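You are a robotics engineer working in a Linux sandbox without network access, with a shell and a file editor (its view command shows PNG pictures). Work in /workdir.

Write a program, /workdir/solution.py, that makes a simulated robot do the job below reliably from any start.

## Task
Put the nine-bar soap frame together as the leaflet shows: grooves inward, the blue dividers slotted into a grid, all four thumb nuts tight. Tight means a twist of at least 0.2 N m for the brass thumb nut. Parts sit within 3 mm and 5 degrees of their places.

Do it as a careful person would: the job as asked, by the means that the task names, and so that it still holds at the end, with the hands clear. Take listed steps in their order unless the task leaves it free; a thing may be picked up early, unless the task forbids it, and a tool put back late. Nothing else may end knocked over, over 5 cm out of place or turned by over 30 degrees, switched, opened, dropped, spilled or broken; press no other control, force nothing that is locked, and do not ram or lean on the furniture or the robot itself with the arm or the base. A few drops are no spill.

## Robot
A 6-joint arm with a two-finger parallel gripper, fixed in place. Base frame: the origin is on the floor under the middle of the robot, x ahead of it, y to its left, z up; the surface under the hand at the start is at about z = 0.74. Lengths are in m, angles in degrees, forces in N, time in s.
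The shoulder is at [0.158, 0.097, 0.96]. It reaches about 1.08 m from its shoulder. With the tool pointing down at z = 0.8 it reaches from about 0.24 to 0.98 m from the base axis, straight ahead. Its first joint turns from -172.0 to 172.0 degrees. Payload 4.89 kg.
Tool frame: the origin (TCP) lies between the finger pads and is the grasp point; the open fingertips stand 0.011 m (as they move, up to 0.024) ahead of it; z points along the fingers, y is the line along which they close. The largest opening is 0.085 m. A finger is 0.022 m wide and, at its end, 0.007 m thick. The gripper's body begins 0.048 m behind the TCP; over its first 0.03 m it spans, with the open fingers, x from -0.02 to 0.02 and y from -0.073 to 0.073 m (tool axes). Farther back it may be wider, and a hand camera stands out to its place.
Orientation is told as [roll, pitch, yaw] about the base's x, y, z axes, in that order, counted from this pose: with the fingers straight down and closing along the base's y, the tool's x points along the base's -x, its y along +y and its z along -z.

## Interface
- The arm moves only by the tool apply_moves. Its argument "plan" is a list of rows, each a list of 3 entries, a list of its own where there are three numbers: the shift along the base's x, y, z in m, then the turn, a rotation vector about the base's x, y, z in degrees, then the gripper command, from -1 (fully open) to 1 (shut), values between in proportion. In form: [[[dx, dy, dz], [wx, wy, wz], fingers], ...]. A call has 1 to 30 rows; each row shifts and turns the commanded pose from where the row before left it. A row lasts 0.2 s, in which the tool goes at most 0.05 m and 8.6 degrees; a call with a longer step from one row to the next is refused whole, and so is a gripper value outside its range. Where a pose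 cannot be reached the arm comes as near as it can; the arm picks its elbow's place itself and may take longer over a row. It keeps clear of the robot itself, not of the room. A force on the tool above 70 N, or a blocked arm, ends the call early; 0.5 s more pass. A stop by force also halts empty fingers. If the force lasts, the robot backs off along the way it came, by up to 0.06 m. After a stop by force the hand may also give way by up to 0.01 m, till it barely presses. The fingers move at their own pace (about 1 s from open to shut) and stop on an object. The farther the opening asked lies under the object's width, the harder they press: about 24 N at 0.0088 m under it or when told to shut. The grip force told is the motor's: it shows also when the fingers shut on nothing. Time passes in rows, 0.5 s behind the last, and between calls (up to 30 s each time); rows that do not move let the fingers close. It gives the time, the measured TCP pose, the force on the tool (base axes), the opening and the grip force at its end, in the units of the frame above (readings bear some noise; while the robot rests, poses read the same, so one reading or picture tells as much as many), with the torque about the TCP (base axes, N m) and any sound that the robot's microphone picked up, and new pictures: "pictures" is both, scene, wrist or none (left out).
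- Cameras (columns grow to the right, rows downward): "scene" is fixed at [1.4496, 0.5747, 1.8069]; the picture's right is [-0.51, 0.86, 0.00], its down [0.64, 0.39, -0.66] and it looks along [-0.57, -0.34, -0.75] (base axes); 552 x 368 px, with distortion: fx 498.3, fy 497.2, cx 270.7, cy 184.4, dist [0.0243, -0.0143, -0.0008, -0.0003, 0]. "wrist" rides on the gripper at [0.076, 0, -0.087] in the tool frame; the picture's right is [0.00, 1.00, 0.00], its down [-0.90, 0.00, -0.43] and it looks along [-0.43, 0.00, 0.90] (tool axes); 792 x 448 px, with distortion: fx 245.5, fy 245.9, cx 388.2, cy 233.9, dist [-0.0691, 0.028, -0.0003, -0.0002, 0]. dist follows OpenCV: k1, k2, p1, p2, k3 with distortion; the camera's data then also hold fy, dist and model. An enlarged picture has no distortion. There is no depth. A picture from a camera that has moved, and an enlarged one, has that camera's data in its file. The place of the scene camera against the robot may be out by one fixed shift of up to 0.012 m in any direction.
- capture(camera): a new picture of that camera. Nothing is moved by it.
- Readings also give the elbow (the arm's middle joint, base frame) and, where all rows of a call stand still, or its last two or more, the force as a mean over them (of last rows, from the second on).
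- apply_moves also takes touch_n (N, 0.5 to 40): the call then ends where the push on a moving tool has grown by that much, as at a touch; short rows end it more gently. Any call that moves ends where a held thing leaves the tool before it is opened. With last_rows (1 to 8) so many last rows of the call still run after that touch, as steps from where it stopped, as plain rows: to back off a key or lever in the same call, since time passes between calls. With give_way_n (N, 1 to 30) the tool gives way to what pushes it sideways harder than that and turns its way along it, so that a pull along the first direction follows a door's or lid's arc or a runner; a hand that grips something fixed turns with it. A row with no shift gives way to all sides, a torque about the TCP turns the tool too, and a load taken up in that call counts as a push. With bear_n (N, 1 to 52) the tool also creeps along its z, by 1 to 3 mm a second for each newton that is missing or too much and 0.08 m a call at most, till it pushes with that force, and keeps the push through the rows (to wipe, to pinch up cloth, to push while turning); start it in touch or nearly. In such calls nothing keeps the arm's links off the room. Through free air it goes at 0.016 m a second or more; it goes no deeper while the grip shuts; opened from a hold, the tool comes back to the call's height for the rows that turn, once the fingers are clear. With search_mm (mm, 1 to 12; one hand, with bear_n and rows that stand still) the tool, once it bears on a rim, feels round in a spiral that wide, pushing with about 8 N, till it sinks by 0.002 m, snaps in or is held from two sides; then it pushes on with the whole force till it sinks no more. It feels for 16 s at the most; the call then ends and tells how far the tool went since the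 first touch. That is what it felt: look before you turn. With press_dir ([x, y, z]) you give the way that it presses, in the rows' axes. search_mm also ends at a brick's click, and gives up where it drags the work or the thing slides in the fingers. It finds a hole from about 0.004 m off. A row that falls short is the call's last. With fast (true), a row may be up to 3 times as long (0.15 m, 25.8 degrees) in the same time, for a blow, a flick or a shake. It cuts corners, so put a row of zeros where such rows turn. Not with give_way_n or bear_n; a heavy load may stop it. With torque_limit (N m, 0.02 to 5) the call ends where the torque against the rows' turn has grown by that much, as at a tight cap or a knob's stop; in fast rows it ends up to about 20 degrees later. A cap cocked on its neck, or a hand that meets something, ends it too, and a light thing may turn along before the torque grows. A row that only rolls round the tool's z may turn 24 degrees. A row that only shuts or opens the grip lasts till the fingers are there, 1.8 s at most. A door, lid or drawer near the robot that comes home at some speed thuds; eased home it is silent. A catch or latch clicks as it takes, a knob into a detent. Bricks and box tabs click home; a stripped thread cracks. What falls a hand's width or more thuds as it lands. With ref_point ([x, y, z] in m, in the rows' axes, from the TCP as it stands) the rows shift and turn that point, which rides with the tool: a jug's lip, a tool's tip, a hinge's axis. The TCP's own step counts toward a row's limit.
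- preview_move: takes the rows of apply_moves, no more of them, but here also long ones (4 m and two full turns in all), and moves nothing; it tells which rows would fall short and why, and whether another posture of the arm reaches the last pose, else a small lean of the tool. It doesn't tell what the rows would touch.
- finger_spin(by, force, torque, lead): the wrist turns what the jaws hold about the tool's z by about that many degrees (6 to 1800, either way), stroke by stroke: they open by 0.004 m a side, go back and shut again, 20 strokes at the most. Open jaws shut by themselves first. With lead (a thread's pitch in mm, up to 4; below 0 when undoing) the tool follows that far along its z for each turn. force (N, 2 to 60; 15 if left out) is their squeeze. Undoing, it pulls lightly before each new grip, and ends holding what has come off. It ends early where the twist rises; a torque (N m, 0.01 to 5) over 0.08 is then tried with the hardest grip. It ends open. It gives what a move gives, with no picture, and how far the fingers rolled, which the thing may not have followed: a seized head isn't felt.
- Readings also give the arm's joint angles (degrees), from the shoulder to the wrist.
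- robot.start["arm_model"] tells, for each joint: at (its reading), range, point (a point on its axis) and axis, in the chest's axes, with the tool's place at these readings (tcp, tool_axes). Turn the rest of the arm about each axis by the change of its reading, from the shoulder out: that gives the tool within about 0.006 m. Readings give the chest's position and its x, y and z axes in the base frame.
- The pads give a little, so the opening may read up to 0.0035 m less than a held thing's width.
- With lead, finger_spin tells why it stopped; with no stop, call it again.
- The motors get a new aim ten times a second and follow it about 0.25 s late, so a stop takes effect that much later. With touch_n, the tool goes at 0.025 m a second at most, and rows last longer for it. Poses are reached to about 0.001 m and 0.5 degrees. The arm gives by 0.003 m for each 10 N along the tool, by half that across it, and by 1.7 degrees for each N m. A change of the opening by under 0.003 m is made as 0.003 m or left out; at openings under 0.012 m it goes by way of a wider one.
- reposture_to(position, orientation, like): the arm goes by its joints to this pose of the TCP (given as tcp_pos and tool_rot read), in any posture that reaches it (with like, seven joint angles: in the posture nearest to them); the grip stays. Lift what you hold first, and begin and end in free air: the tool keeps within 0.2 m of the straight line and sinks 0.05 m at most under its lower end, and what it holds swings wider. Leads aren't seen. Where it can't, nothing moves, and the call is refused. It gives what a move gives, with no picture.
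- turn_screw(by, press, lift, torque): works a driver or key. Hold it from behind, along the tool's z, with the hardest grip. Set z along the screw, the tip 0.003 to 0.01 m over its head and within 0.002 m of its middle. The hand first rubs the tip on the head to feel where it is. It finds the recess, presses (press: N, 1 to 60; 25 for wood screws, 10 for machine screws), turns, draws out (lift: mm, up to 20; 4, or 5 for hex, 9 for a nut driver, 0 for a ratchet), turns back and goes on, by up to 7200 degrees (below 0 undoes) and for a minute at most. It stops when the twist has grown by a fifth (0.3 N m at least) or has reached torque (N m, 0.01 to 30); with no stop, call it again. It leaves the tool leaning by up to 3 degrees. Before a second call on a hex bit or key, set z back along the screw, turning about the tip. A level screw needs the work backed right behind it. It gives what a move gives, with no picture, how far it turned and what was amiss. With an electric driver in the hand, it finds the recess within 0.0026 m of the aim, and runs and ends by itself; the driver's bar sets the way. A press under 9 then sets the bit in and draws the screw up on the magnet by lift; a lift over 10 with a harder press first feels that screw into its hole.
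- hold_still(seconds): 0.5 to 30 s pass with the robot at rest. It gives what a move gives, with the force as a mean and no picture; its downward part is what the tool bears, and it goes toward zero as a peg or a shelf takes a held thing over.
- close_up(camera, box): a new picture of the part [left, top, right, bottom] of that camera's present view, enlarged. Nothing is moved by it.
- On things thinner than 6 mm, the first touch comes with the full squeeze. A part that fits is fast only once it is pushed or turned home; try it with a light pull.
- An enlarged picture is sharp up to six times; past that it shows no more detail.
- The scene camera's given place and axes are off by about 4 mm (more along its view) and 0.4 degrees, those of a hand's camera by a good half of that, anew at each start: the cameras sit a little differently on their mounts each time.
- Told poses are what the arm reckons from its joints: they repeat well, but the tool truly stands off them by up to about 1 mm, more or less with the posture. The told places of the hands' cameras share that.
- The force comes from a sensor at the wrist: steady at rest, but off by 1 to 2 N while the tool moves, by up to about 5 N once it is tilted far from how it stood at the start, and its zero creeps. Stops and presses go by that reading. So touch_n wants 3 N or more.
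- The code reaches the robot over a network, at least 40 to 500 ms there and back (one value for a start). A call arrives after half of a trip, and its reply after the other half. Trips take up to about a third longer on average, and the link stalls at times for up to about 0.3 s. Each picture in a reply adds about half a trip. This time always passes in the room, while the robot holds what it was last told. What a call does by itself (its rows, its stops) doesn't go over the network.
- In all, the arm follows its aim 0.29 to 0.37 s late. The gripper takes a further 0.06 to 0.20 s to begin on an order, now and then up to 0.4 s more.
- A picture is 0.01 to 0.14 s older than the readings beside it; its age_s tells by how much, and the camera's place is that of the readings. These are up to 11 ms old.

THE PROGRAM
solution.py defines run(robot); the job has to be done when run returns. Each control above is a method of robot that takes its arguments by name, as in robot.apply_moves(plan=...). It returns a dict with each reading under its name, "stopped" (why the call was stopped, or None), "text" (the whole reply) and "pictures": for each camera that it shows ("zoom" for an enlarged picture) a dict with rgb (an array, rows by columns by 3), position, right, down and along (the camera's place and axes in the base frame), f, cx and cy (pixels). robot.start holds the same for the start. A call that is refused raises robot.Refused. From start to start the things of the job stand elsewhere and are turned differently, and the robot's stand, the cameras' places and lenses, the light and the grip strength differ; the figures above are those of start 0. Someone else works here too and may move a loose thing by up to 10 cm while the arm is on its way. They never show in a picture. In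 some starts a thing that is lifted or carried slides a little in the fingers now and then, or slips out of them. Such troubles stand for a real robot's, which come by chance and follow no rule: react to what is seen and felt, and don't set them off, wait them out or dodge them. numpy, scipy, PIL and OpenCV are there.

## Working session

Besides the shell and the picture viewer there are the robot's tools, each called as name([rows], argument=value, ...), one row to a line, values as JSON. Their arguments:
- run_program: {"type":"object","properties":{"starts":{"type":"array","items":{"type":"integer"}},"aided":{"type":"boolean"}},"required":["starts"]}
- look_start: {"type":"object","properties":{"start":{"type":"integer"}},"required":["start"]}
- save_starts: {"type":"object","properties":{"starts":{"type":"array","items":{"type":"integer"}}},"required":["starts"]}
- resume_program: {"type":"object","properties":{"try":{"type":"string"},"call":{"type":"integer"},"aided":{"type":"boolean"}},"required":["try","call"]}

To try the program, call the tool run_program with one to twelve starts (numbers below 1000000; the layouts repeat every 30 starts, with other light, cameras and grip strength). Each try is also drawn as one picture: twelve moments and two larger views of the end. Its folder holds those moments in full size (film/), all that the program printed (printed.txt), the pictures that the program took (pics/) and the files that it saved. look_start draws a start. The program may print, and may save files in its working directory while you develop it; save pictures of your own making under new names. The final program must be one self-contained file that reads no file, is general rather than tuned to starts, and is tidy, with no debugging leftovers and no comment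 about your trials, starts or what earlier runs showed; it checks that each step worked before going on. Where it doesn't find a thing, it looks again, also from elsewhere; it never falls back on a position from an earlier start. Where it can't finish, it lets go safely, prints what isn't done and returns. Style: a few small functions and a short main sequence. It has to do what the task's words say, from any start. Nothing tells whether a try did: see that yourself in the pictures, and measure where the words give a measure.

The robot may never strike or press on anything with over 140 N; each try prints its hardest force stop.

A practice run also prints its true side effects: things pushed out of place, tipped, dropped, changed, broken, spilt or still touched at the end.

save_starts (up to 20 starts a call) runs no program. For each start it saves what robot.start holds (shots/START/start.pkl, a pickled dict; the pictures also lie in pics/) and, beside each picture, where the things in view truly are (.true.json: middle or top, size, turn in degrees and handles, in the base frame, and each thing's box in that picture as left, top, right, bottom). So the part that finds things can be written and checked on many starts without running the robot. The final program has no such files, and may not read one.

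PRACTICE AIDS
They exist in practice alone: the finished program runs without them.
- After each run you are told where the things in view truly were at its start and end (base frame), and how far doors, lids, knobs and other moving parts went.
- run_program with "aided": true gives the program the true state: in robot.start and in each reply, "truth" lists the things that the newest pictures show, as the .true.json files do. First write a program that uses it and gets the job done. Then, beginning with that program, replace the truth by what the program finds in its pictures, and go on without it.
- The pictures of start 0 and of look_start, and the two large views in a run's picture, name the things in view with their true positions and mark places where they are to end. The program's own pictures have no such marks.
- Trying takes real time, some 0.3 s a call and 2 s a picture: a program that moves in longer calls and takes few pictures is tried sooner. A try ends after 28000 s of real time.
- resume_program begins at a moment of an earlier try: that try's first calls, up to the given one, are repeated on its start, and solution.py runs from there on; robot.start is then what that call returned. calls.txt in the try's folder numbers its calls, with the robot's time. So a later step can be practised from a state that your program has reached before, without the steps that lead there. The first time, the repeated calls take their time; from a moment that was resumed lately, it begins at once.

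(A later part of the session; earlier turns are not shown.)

```bash
cd /workdir/dev; cat p3_vision.py; cat lib.py fake2.py fake3.py; time python3 fake.py 2>&1 | cut -c1-260
```

```text
# ---------------------------------------------------------------- fitting edges to pictures

class View:
    """A picture with its camera; mount is the correction of the camera's told pose."""

    def __init__(self, picture, mount=None, blockers=()):
        self.image = np.asarray(picture["rgb"], np.float32)
        self.told = np.eye(4)
        self.told[:3, :3] = Rotation.from_matrix(
            np.column_stack([picture[axis] for axis in ("right", "down", "along")])).as_matrix()
        self.told[:3, 3] = picture["position"]
        self.mount = np.eye(4) if mount is None else mount
        self.focal = np.array([picture["f"], picture.get("fy", picture["f"])])
        self.centre = np.array([picture["cx"], picture["cy"]]) - 0.5
        self.lens = picture.get("dist", np.zeros(5))
        self.blockers = list(blockers)

    @property
    def pose(self):
        return self.told @ self.mount

    def pixels(self, points):
        local = carry(inverse(self.pose), points)
        depth = np.maximum(local[..., 2], 1e-3)
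        x, y = np.clip(local[..., 0] / depth, -3, 3), np.clip(local[..., 1] / depth, -3, 3)
        k1, k2, p1, p2, k3 = self.lens
        r2 = x * x + y * y
        inner = np.minimum(r2, 3.5)
        gain = 1 + inner * (k1 + inner * (k2 + inner * k3))
        bent = np.stack([x * gain + 2 * p1 * x * y + p2 * (r2 + 2 * x * x),
                         y * gain + 2 * p2 * x * y + p1 * (r2 + 2 * y * y)], axis=-1)
        return self.centre + self.focal * bent

    def shows(self, points, others=()):
        pixels = self.pixels(points)
        shown = np.all((pixels > 3) & (pixels < np.array(self.image.shape[1::-1]) - 4), axis=-1)
        for box in [*self.blockers, *others]:
            shown &= ~box.hides(place_of(self.pose), points)
        return shown


def seen_edges(view, part, others):
    """The edge samples of the part's upper faces in this view: points in its frame, pixels, and pixels per m outward."""
    edges = part.shape.edges[part.shape.edges[:, 9:12] @ part.pose[2, :3] > TURNED_UP]
    points, along, outward, face, rounding = np.split(edges, [3, 6, 9, 12], axis=1)
    ray = unit(carry(inverse(part.pose), place_of(view.pose)) - points)
    across = unit(np.cross(along, ray))
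    flank = dot(ray, outward) > 0
    points = points - rounding * (outward + face) + rounding * np.where(flank[:, None], unit(outward + face), across)
    placed = carry(part.pose, points)
    keep = view.shows(placed, others) & (dot(ray, face) > 0.15) & ~(flank & (rounding[:, 0] > 0.9 * MM))
    pixels = view.pixels(placed)
    tangent = unit(view.pixels(carry(part.pose, points + 0.1 * MM * along)) - pixels)
    step = (view.pixels(carry(part.pose, points + 0.1 * MM * across)) - pixels) / (0.1 * MM)
    step -= dot(step, tangent)[:, None] * tangent
    return points[keep], pixels[keep], step[keep]


def edge_profiles(view, colour, pixels, normals, offsets):
    """How steeply the colour falls at these offsets, in pixels, across each edge sample."""
    grey = view.image @ np.float32(colour)
    line = pixels[:, None] + offsets[:, None] * normals[:, None]
    aside = normals[:, None, ::-1] * (1, -1)
    values = np.mean([map_coordinates(grey, (line + k * aside).T[::-1], order=1, mode="nearest").T
                      for k in (-1, 0, 1)], axis=0)
    return -2 * gaussian_filter1d(values, 1.6, axis=1, order=1, mode="nearest")


def find_edges(view, part, others, reach):
    """Where the picture has the part's edges, searched within reach (m) of where they should be."""
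    points, pixels, step = seen_edges(view, part, others)
    if len(points) == 0:
        return points, pixels, step, np.zeros(0)
    normals, span = unit(step), np.maximum(np.linalg.norm(step, axis=1) * reach, 1.5)[:, None]
    offsets = np.arange(-np.ceil(span.max()) - 1, np.ceil(span.max()) + 1.1, 0.5)
    fall = np.max([edge_profiles(view, colour, pixels, normals, offsets) for colour in part.shape.colours], axis=0)
    left, middle, right = fall[:, :-2], fall[:, 1:-1], fall[:, 2:]
    peaks = (middle >= left) & (middle > right) & (np.abs(offsets[1:-1]) <= span)
    merit = np.where(peaks, np.sqrt(np.maximum(middle, 0)) * (1 - 0.6 * (offsets[1:-1] / span) ** 2), 0)
    rows, best = np.arange(len(points)), merit.argmax(axis=1)
    left, middle, right = left[rows, best], middle[rows, best], right[rows, best]
    offset = offsets[best + 1] + 0.25 * (left - right) / np.minimum(left - 2 * middle + right, -1e-6)
    trust = np.where(merit[rows, best] > 0, np.clip((middle - 1.5) / 5, 0, 1), 0)
    return points, pixels + np.clip(offset, -span[:, 0], span[:, 0])[:, None] * normals, step, trust


def nudge(change):
    """The small pose given as three shifts in mm and three turns in degrees."""
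    return pose(change[:3] * MM, change[3:])


def change_of(matrix):
    return np.concatenate([place_of(matrix) / MM, turn_of(matrix)])


def edge_equations(view, part, others, reach):
    """Misfits in mm, their weights, and their slopes for a nudge of the part and of the camera."""
    points, found, step, trust = find_edges(view, part, others, reach)
    placed, gauge = carry(part.pose, points), step / (dot(step, step)[:, None] * MM)
    pixels = view.pixels(placed)
    misfit = dot(found - pixels, gauge)
    slope = np.stack([dot(view.pixels(placed + 0.01 * MM * axis) - pixels, gauge) / 0.01 for axis in np.eye(3)], axis=1)
    slopes = []
    for frame in (part.pose, view.pose):
        local = slope @ frame[:3, :3]
        slopes.append(np.hstack([local, np.radians(np.cross(carry(inverse(frame), placed) / MM, local))]))
    pixel_size = np.linalg.norm(gauge, axis=1)
    limit = np.maximum(reach / MM, 1.2 * pixel_size)
    weight = trust * np.maximum(1 - (misfit / limit) ** 2, 0) ** 2
    return misfit, weight, 1 / (0.3 ** 2 + pixel_size ** 2), slopes[0], -slopes[1]


def all_equations(views, parts, others, reach):
    for view, part in product(views, parts):
        hiding = [*others, *(other.box() for other in parts if other is not part)]
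        yield part, edge_equations(view, part, hiding, reach)


def match_of(views, parts, others=()):
    """The shares of the lengthwise and of the crosswise edges, as far as in view, that the views bear out."""
    hits, crosswise = [], []
    for _, (_, weight, _, slopes, _) in all_equations(views, parts, others, 1.3 * MM):
        hits.extend(weight > 0.2)
        crosswise.extend(np.abs(slopes[:, 0]) > 0.4)
    hits, crosswise = np.array(hits, bool), np.array(crosswise, bool)
    return np.array([hits[group].mean() for group in (~crosswise, crosswise) if group.sum() >= 4] or [0.0])


def fit(views, parts, spread, reach=2 * MM, others=(), about=None, calibrate=False):
    """Moves the parts, as one rigid body, onto their edges in the views.

    spread tells how far (mm and degrees, about these axes or else the first part's) they may lie from their
    present pose. With calibrate the camera's mount is fitted too. Returns how well they match in the end.
    """
    start = axes = parts[0].pose if about is None else about
    mount = views[0].mount
    prior = 1 / np.concatenate([spread, [3, 3, 3, 0.4, 0.4, 0.4] if calibrate else [1e-4] * 6]) ** 2
    for now in np.geomspace(reach, 0.5 * MM, 6)[[0, 0, 1, 2, 3, 4, 5]]:
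        normal = np.diag(prior)
        pull = -prior * np.concatenate([change_of(inverse(start) @ axes),
                                        change_of(inverse(mount) @ views[0].mount)])
        for part, (misfit, weight, sharpness, of_part, of_camera) in all_equations(views, parts, others, now):
            slopes = np.hstack([of_part @ adjoint(inverse(part.pose) @ axes), of_camera])
            normal += slopes.T @ (slopes * (weight * sharpness)[:, None])
            pull += slopes.T @ (misfit * weight * sharpness)
        change = np.linalg.solve(normal, pull)
        motion = axes @ nudge(change[:6]) @ inverse(axes)
        axes = motion @ axes
        for part in parts:
            part.pose = motion @ part.pose
        for view in views if calibrate else ():
            view.mount = view.mount @ nudge(change[6:])
    return match_of(views, parts, others)


def adjoint(matrix):
    """Tells a nudge about one frame as a nudge about another; matrix is the first seen from the second."""
    rotation = matrix[:3, :3]
    lever = np.radians(np.cross(place_of(matrix) / MM, rotation.T).T)
    return np.block([[rotation, lever], [np.zeros((3, 3)), rotation]])


# ---------------------------------------------------------------- searching pictures for a part

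def grid_about(centre, half, step, z):
    offsets = np.arange(-round(half / step), round(half / step) + 1) * step
    xs, ys = np.meshgrid(centre[0] + offsets, centre[1] + offsets)
    return np.stack([xs, ys, np.full_like(xs, z)], axis=-1)


def from_above(view, points):
    """The view's colours at a grid of points."""
    pixels = view.pixels(points).astype(np.float32)
    shrink = np.linalg.norm(np.diff(pixels[len(pixels) // 2], axis=0), axis=1)[len(pixels) // 2]
    image = cv2.GaussianBlur(view.image, (0, 0), max(0.4 * shrink, 0.3))
    return cv2.remap(image, pixels[..., 0], pixels[..., 1], cv2.INTER_LINEAR)


def edge_field(views, colour, points, others):
    """For a level grid of points: the direction in which the colour falls there, up to length 1."""
    total, count = 0, 0
    for view in views:
        grey = cv2.GaussianBlur(from_above(view, points) @ np.float32(colour), (0, 0), 0.8)
        fall = -np.stack(np.gradient(grey)[::-1], axis=-1)
        shown = view.shows(points, others)[..., None]
        total = total + shown * fall / (np.linalg.norm(fall, axis=-1, keepdims=True) + 4)
        count = count + shown
    return np.float32(total / np.maximum(count, 1))


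def edge_stencil(edges, yaw, step):
    """A two-channel kernel that averages an edge field along these edges, turned by yaw."""
    edges, turn = edges[(edges[:, 2] == 0) & (edges[:, 11] == 1)], level(0, 0, 0, yaw)[:2, :2]
    spots, outward = edges[:, :2] @ turn.T / step, edges[:, 6:8] @ turn.T
    half = np.ceil(np.abs(spots).max(axis=0)).astype(int) + 1
    stencil = np.zeros((2 * half[1] + 1, 2 * half[0] + 1, 2), np.float32)
    low = np.floor(spots).astype(int)
    for corner in product((0, 1), repeat=2):
        share = np.prod(1 - np.abs(spots - low - corner), axis=1, keepdims=True)
        np.add.at(stencil, tuple((low + corner + half).T[::-1]), share * outward / len(edges))
    return stencil


def search(views, shape, centre, half, step, z=None, others=(), yaws=None, most=6):
    """The likeliest level poses of a shape within half (m) of the centre, as (score, Part), best first."""
    z = TABLE_Z + shape.rest * MM if z is None else z
    radius = shape.size[0] * MM / 2
    points = grid_about(centre, half + radius, step, z)
    field = edge_field(views, shape.colours[0], points, others)
    if yaws is None:
        yaws = [0.0] if shape is NUT else np.arange(0, 180, np.degrees(1.5 * step / radius))
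    best, best_yaw = np.full(points.shape[:2], -1.0), np.zeros(points.shape[:2])
    for yaw in yaws:
        stencil = edge_stencil(shape.edges, yaw, step)
        score = sum(cv2.filter2D(field[..., k], -1, stencil[..., k], borderType=cv2.BORDER_CONSTANT) for k in (0, 1))
        best_yaw[score > best] = yaw
        best = np.maximum(best, score)
    best[np.abs(points[..., :2] - centre[:2]).max(axis=-1) > half] = -1
    found = []
    while len(found) < most and best.max() > 0:
        spot = np.unravel_index(best.argmax(), best.shape)
        part = Part(shape, level(*points[spot], best_yaw[spot]))
        found.append((best[spot], part))
        best[part.box().distance(points) < 12 * MM] = -1
    return found


import glob,os
_d=os.path.dirname(os.path.abspath(__file__))
exec(''.join(open(f).read() for f in sorted(glob.glob(_d+'/p[0-9]*.py'))))
from pic import load,save,rect,ax
def overlay(view,parts,others=(),sc=2,reach=0.7*MM):
    im=cv2.resize(view.image.astype(np.uint8),None,fx=sc,fy=sc,interpolation=cv2.INTER_CUBIC)
    for p in parts:
        oth=[*others,*(o.box() for o in parts if o is not p)]
        _,px,_=seen_edges(view,p,oth)
        if len(px)==0: continue
        m,w,*_=edge_equations(view,p,oth,reach)
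        for q,ww in zip(px,w):
            cv2.circle(im,tuple(np.round(((q+.5)*sc-.5)*16).astype(int)),20,(0,255,0) if ww>.2 else (255,0,0),-1,cv2.LINE_AA,4)
    return im
def show(T): return '%s yaw %.2f rp %s'%(np.round(place_of(T)*1000,2),yaw_of(T),np.round(turn_of(level(0,0,0,-yaw_of(T))@T)[:2],2))
def rectv(v,T,axes,xr,yr,ppm,grid=5):
    xs=np.arange(xr[0],xr[1],1/ppm); ys=np.arange(yr[0],yr[1],1/ppm)
    P=carry(T,xs[None,:,None]*np.array(axes[0])/1000+ys[:,None,None]*np.array(axes[1])/1000)
    uv=v.pixels(P).astype(np.float32)
    im=cv2.remap(v.image.astype(np.uint8),uv[...,0],uv[...,1],cv2.INTER_CUBIC)
    for x in range(int(np.ceil(xr[0]/grid))*grid,int(xr[1]),grid):
        u=int(round((x-xr[0])*ppm)); cv2.line(im,(u,0),(u,8),(255,0,0),1); cv2.putText(im,str(x),(u-8,20),0,.35,(255,0,0),1)
    for y in range(int(np.ceil(yr[0]/grid))*grid,int(yr[1]),grid):
        u=int(round((y-yr[0])*ppm)); cv2.line(im,(0,u),(8,u),(255,0,0),1); cv2.putText(im,str(y),(10,u+4),0,.35,(255,0,0),1)
    return im
np.set_printoptions(precision=2,suppress=True,linewidth=200)
def note(*a): print(*a)
SEAT=np.eye(4); SEAT[:3,:3]=Rotation.from_matrix(np.array([[0,1,0],[-.9,0,-.43],[-.43,0,.9]]).T).as_matrix(); SEAT[:3,3]=(.076,0,-.087)
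def runviews(run,nums,opening=.03):
    fs=sorted(glob.glob(_d+f'/../runs/{run}/pics/*zoom.png'))
    vs=[View(load(fs[k])) for k in nums]
    for v in vs: v.blockers=hand_blocks(v.told@inverse(SEAT),opening)
    return vs
def savem(ims,path='/workdir/pics/m.png',cols=2):
    h=max(i.shape[0] for i in ims); w=max(i.shape[1] for i in ims); rows=-(-len(ims)//cols)
    out=np.zeros((rows*h,cols*w,3),np.uint8)
    for k,i in enumerate(ims): out[k//cols*h:k//cols*h+i.shape[0],k%cols*w:k%cols*w+i.shape[1]]=i
    cv2.imwrite(path,out[...,::-1])
# dry run of recoveries: one part of the given shape lies at a random spot along its way
import sys,time; from fake import *
def case(a):
    k,si,seed=a; shape=KIT[si]; rng=np.random.default_rng([k,si,seed]); th=things(k); R=Fake(k); out=[]; t0=time.process_time()
    def parts(shape): return [Part(shape,level(*t['centre'][:2],TABLE_Z+shape.rest*MM,t['yaw'])) for t in th if NAMES.get(t['name']) is shape]
    L=[(*t['centre'][:2],t['yaw']) for t in th if t['name']=='leaflet'] or ([LEAF[k]] if k in LEAF else [])
    face=pose(turn=(LEAFLET_SLOPE,0,0))@pose((0,LEAFLET.size[1]*MM/2,0))
    leaf=[Part(LEAFLET,level(x,y,TABLE_Z,yaw)@pose((0,-.0965,0))@face) for x,y,yaw in L]; R.leaf=leaf[0].box() if leaf else None
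    lib.fit=lib.match_of=lambda *a,**k:np.ones(2)
    b=R.bench=Bench(R); R.w=.03; b.base=parts(BASE)[0]; b.leaflet=leaf; b.loose=[p for s in KIT for p in parts(s)]
    b.places=[place_of(p.pose) for p in b.loose if p.shape not in DIVIDERS]; b.find_holder()
    if k==9 and si>1: b.base.pose=b.base.pose@pose((-.043*np.sign(b.base.pose[0,0]),0,0))
    b.loose.sort(key=lambda p:np.linalg.norm(p.middle()-b.arm.shoulder))
    n=int(rng.integers(len(shape.seats)))
    for s in KIT[:si+1]:
        for seat in [s.seats[i] for i in rng.permutation(len(s.seats))][:n if s is shape else 9]:
            p=b.waiting(s)[0]; b.loose.remove(p); p.seat=seat; p.pose=b.base.pose@seat; b.fitted.append(p)
    p=b.waiting(shape)[0]; A=p.pose; B=b.base.pose@b.free_seats(shape)[0]
    for _ in range(300):
        u=rng.random(); xy=((1-u)*place_of(A)+u*place_of(B))[:2]+rng.normal(0,.03 if shape is NUT else .02,2)
        yaw=yaw_of(A)+u*wrapped(yaw_of(B)-yaw_of(A),180)+rng.normal(0,8) if shape is not NUT else rng.random()*360
        st=stances(shape); stance=st[rng.integers(len(st))][1] if shape is NUT else st[-1-rng.integers(2)][1]
        inb=np.all(np.abs(carry(inverse(b.base.pose),(*xy,0))[:2])<(.145,.1))
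        p.pose=level(*xy,TABLE_Z+.016*inb+.0005,yaw)@stance; pts=p.box().surface(.004)
        studs=carry(b.base.pose,[(x*MM,y*MM,.002) for x,y in STUDS])
        if all(o.box().distance(pts).min()>0 for o in b.frame+b.loose+b.leaflet+b.holder if o is not p) and p.box().distance(studs).min()>.003 and not(shape is NUT and np.all(np.abs(carry(inverse(b.base.pose),(*xy,0))[:2])<(.11,.09))): break
    else: return None
    p.pose=moved(p.pose,-.0005*UP); p.pose=moved(p.pose,-(p.box().surface()[:,2].min()-TABLE_Z-.016*inb)*UP)
    desc='%d %s n%d u%.2f %s up%s r%.2f'%(k,shape.name,n,u,'base' if inb else 'table',np.round(p.pose[2,:3]).astype(int),np.linalg.norm((p.middle()-b.arm.shoulder)[:2]))
    cnt=[]
    def note(*a):
        if a[0]=='approach' and (cnt.append(0) or len(cnt)%2): out.append(str(a[2]).replace(' ','')+a[3].replace('room ','r').replace(' cost ','c')+a[-1].replace(' ',''))
        if a[0]=='set down': out.append('>%d'%a[2])
    lib.note=note; pk=lib.take
    def take(b,part,g): R.part=part; pk(b,part,g)
    lib.take=take
    def complete():
        while b.free_seats(shape): install(b,shape)
    R.T=b.arm.aim=hand_down((*place_of(b.base.pose)[:2],1.08),b.arm.posture(hand_down(place_of(b.base.pose),0)).swing); b.arm.reply=R.reply()
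    try: complete(); res='ok  '
    except Trouble as t: res='FAIL'; out.append(str(t))
    finally: lib.take=pk
    return '%s %s: %s | %s %.0fs'%(res,desc,' '.join(o for o in out if not re.match(r'\((0|-15),0,0\)r\d+c\dw',o))[:200],' '.join('%s %.0f(%s)'%(a,v/MM,t) for a,(v,t) in R.worst.items() if v<{'slack':.002,'roll':.002}.get(a,.004)),time.process_time()-t0)
if __name__=='__main__':
    si=int(sys.argv[1]); seed=int(sys.argv[2])
    for o in Pool(2).imap(case,[(int(k),si,seed) for k in sys.argv[3:] or range(0,30,2)]):
        if o: print(o,flush=True)
# dry run of the recoveries from the injected drops of run 024
import sys,time; from fake import *; from drops import drop,keys,pickle
FOUND=pickle.load(open('found024.pkl','rb'))
def case(key):
    if FOUND[key] is None: return key+' not found'
    d=drop(key); k=int(key.split(':')[0]); shape=d['shape']; R=Fake(k); out=[]; t0=time.process_time()
    lib.fit=lib.match_of=lambda *a,**k:np.ones(2)
    b=R.bench=Bench(R); R.w=.03; b.base=d['frame'][0]; b.fitted=d['frame'][1:]; b.leaflet=d['leaflet']; b.loose=d['loose']; b.holder=d['holder']; b.soap=d['soap']
    R.leaf=b.leaflet[0].box() if b.leaflet else None
    b.places=[np.array(t['centre']) for t in things(k) if 'wall' in t['name'] or 'nut' in t['name']]
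    for s in KIT[:KIT.index(shape)]:
        for seat in b.free_seats(s):
            b.fitted.append(Part(s,b.base.pose@seat,seat=seat))
        b.loose=[p for p in b.loose if p.shape is not s]
    b.loose=[p for p in b.loose if p.shape is not shape or shape in DIVIDERS]
    p=Part(shape,FOUND[key]); cnt=[]
    def note(*a):
        if a[0]=='approach' and (cnt.append(0) or len(cnt)%2): out.append(str(a[2]).replace(' ','')+a[3].replace('room ','r').replace(' cost ','c')+a[-1].replace(' ',''))
        if a[0]=='set down': out.append('>%d'%a[2])
        if a[0]=='levelled': out.append('L')
    lib.note=note; pk=lib.take; b.adopt(p)
    desc='%s %s at%s up%s r%.2f'%(key,shape.name,np.round(carry(inverse(b.base.pose),p.middle())/MM).astype(int),np.round(p.pose[2,:3],1),np.linalg.norm((p.middle()-b.arm.shoulder)[:2]))
    if p.seat is not None: return 'seat '+desc
    def take(b,part,g): R.part=part; pk(b,part,g)
    lib.take=take
    R.T=b.arm.aim=hand_down((*place_of(b.base.pose)[:2],1.08),b.arm.posture(hand_down(place_of(b.base.pose),0)).swing); b.arm.reply=R.reply()
    try:
        while p.seat is None and b.free_seats(shape): install(b,shape)
        res='ok  '
    except Trouble as t: res='FAIL'; out.append(str(t)[:24])
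    finally: lib.take=pk
    return '%s %s: %s | %s %.0fs'%(res,desc,' '.join(o for o in out if not re.match(r'\((0|-15),0,0\)r\d+c\dw',o))[:200],' '.join('%s %.0f(%s)'%(a,v/MM,t) for a,(v,t) in R.worst.items() if v<{'slack':.002,'roll':.002}.get(a,.004)),time.process_time()-t0)
if __name__=='__main__':
    for o in Pool(2).imap(case,sys.argv[1:] or keys()): print(o,flush=True)
0 t=616 n=210 lw lw(0,8,6)r49c11 lw ew ew ld ld sd sd tn tn tn tn
1 t=646 n=221 lw(0,-4,0)r53c4 lw(-45,44,-6)r6c58 lw ew ew(-15,0,6)r9c9 ew ld ld sd sd tn tn tn tn(0,0,20)r9c15
2 t=573 n=196 lw lw(0,8,0)r49c8 ew(0,-4,0)r7c6 ew(0,-28,0)r17c28 ld ld sd sd tn tn tn tn
3 t=579 n=199 lw(0,-16,0)r40c16 lw(0,-36,0)r9c37 ew ew ld ld sd sd tn tn tn tn
4 t=600 n=209 lw(0,-8,0)r49c8 lw(0,24,6)r29c26 lw ew ew ld ld sd sd tn tn tn tn
5 t=624 n=216 lw lw(0,20,-12)r8c27 lw ew(0,8,0)r52c8 ew(-45,0,0)r12c9 ew ld ld sd sd tn tn tn tn
6 t=575 n=200 lw(0,-8,0)r11c8 lw(0,20,0)r35c20 ew ew ld ld sd sd tn tn tn tn
7 t=586 n=202 lw(0,16,0)r40c16 lw(0,-36,0)r9c37 ew ew ld ld sd sd tn tn tn tn
8 t=578 n=201 lw lw(0,-8,0)r49c8 ew ew(0,-4,0)r6c7 ld ld sd sd tn tn tn tn
9 t=631 n=213 lw(0,-20,0)r9c22 lw(30,-36,12)r9c48 lw ew ('dragged', np.float64(0.03999617420600742)) ew ld ld sd sd tn tn tn tn
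      slack 2(set_down)
10 t=619 n=211 lw lw ew ew(-45,16,-6)r5c46 ew ld ld sd sd tn tn tn tn
11 t=610 n=211 lw lw(0,-12,0)r45c12 ew ew(0,32,-6)r24c34 ew ld ld sd sd tn tn tn tn
12 t=573 n=199 lw lw(0,36,0)r9c37 ew ew ld ld sd sd tn tn tn tn
13 t=575 n=200 lw lw ew ew ld ld sd sd tn tn tn tn
14 t=575 n=199 lw lw(0,20,0)r35c20 ew ew ld ld sd sd tn tn tn tn
15 t=571 n=199 lw(0,-8,0)r49c8 lw(0,32,0)r14c32 ew ew(0,4,0)r6c8 ld ld sd sd tn tn tn tn
16 t=619 n=215 lw lw ew ew(0,-8,-6)r6c14 ew ld ld sd sd tn tn tn tn
17 t=622 n=214 lw lw ew ew(0,4,-6)r7c10 ew ld ld sd sd tn tn tn tn
18 t=591 n=201 lw lw ew ew(15,0,0)r13c3 ld ld sd sd(0,0,-6)r17c4 tn tn tn tn
19 t=589 n=203 lw lw ew ew ld ld sd sd tn tn tn tn
20 t=616 n=211 lw lw(0,-8,12)r49c14 lw ew ew ld ld sd sd tn tn tn tn
      slack 2(set_down)
21 t=593 n=201 lw lw ew ew ld ld sd sd tn tn tn tn
22 t=559 n=196 lw lw(0,-4,0)r53c4 ew ew ld ld sd sd tn tn tn tn
23 t=574 n=200 lw lw(0,-4,0)r53c4 ew ew ld ld sd sd tn tn tn tn
24 t=609 n=211 lw lw(0,8,0)r49c8 ew ew(-30,0,0)r57c6 ew ld ld sd sd tn tn tn tn
25 t=593 n=206 lw(0,-8,0)r49c8 lw(0,28,0)r22c28 ew ew(0,0,-6)r57c4 ew ld ld sd sd tn tn tn tn
26 t=580 n=201 lw lw(0,-24,0)r29c24 ew ew(15,0,0)r11c3 ld ld sd sd tn tn tn tn
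27 t=581 n=201 lw(0,-4,0)r14c4 lw(0,-24,0)r29c24 ew ew ld ld sd sd tn tn tn tn(0,0,5)r9c5
28 t=586 n=200 lw lw ew ew ld ld sd sd tn tn tn tn
29 t=572 n=200 lw lw(0,8,0)r49c8 ew ew ld ld sd sd tn tn tn tn
real	3m14.690s
user	6m14.920s
sys	0m0.599s
```

```bash
cd /workdir; cat carries.py | head -40; python3 carries.py 025 | cut -c1-250
```

```text
import sys,re,glob
for d in sorted(glob.glob(f'runs/{sys.argv[1]}_start*'),key=lambda d:int(d.split('start')[1])):
    T={int(m[1]):float(m[2]) for m in re.finditer(r'^\[(\d+)\].*?time_s: ([\d.]+)',open(d+'/replies.txt').read(),re.M)}
    out=[];cur=None
    for l in open(d+'/log.txt'):
        n=int(l[1:l.index(']')]) if l.startswith('[') else 0
        m=re.search(r'TRUE held (.*?) top \[\s*(\S+)\s+(\S+)\s+(\S+?)\s*\] tilt (\d+)',l)
        if ' closed ' in l:
            cur=[last[0] if last else '?',T.get(n,0),last[1] if last else 0,[],None]; out.append(cur)
        if m:
            last=(''.join(w[0] for w in m[1].split()),float(m[4]))
            if cur and cur[4] is None and cur[0]==last[0] and abs(last[1]-cur[2])>=3 and T.get(n,0)-cur[1]<200 and '[%d]'%n and n not in ():
                cur[3].append('%+d@%ds'%(last[1]-cur[2],T.get(n,0)-cur[1])); cur[2]=last[1]
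        if 'approach' in l and cur: cur[4]=cur[4] or 'x'; last=None
        if 'left the tool' in l and 'STOP' in l and cur: cur[3].append('OUT@%ds'%(T.get(n,0)-cur[1]))
        if 'TROUBLE' in l and 'no longer in the hand' in l and cur: cur[3].append('LOST@%ds'%(T.get(n,0)-cur[1]))
    print(d.split('_')[1],' '.join(c[0]+('('+' '.join(c[3][:6])+')' if c[3] else '') for c in out)[:420])
start0 lw lw lw(+3@8s +3@25s) ew ew lds(+5@13s) lds(+7@7s) sds(+19@2s +4@9s +5@16s OUT@262s) sds(OUT@1s LOST@1s) sds(-3@-885s -3@-885s +3@-885s -3@-885s +3@-885s -3@-885s)
start1 lw ? lw ew ew ew(+6@9s) lds lds sds sds btn btn btn btn(OUT@9s) btn
start2 lw lw(+6@7s) ew ew lds lds(+6@6s) sds(+6@25s) sds btn btn btn btn(OUT@1s LOST@1s) btn
start3 lw(OUT@5s) lw lw lw lw lw ew ew lds(+6@7s) lds sds sds(OUT@2s LOST@2s) sds(+14@9s) btn btn btn
start4 lw lw lw lw ew ew lds lds sds sds btn btn btn btn
start5 lw lw lw(+4@5s) ew ew ew ew lds(+4@7s) lds sds sds btn btn btn btn
start6 lw lw ew ew lds lds(+5@8s +4@28s) sds sds btn btn btn btn
start8 lw lw ew ew lds lds sds(+5@9s) sds btn btn btn btn
start9 lw(+6@8s) lw lw ew ew lds lds(+7@7s) sds sds(+3@2s) btn btn btn(OUT@5s) btn(OUT@4s) btn(OUT@19s) btn btn ? btn btn btn btn btn(OUT@5s) btn ?
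start11 lw lw ew ew lds lds sds sds btn btn btn
start12 lw lw lw ew ew lds lds sds sds btn btn btn btn
start17 lw lw ew ew ew(+3@6s) lds(OUT@4s) lds lds sds sds btn btn btn btn
```

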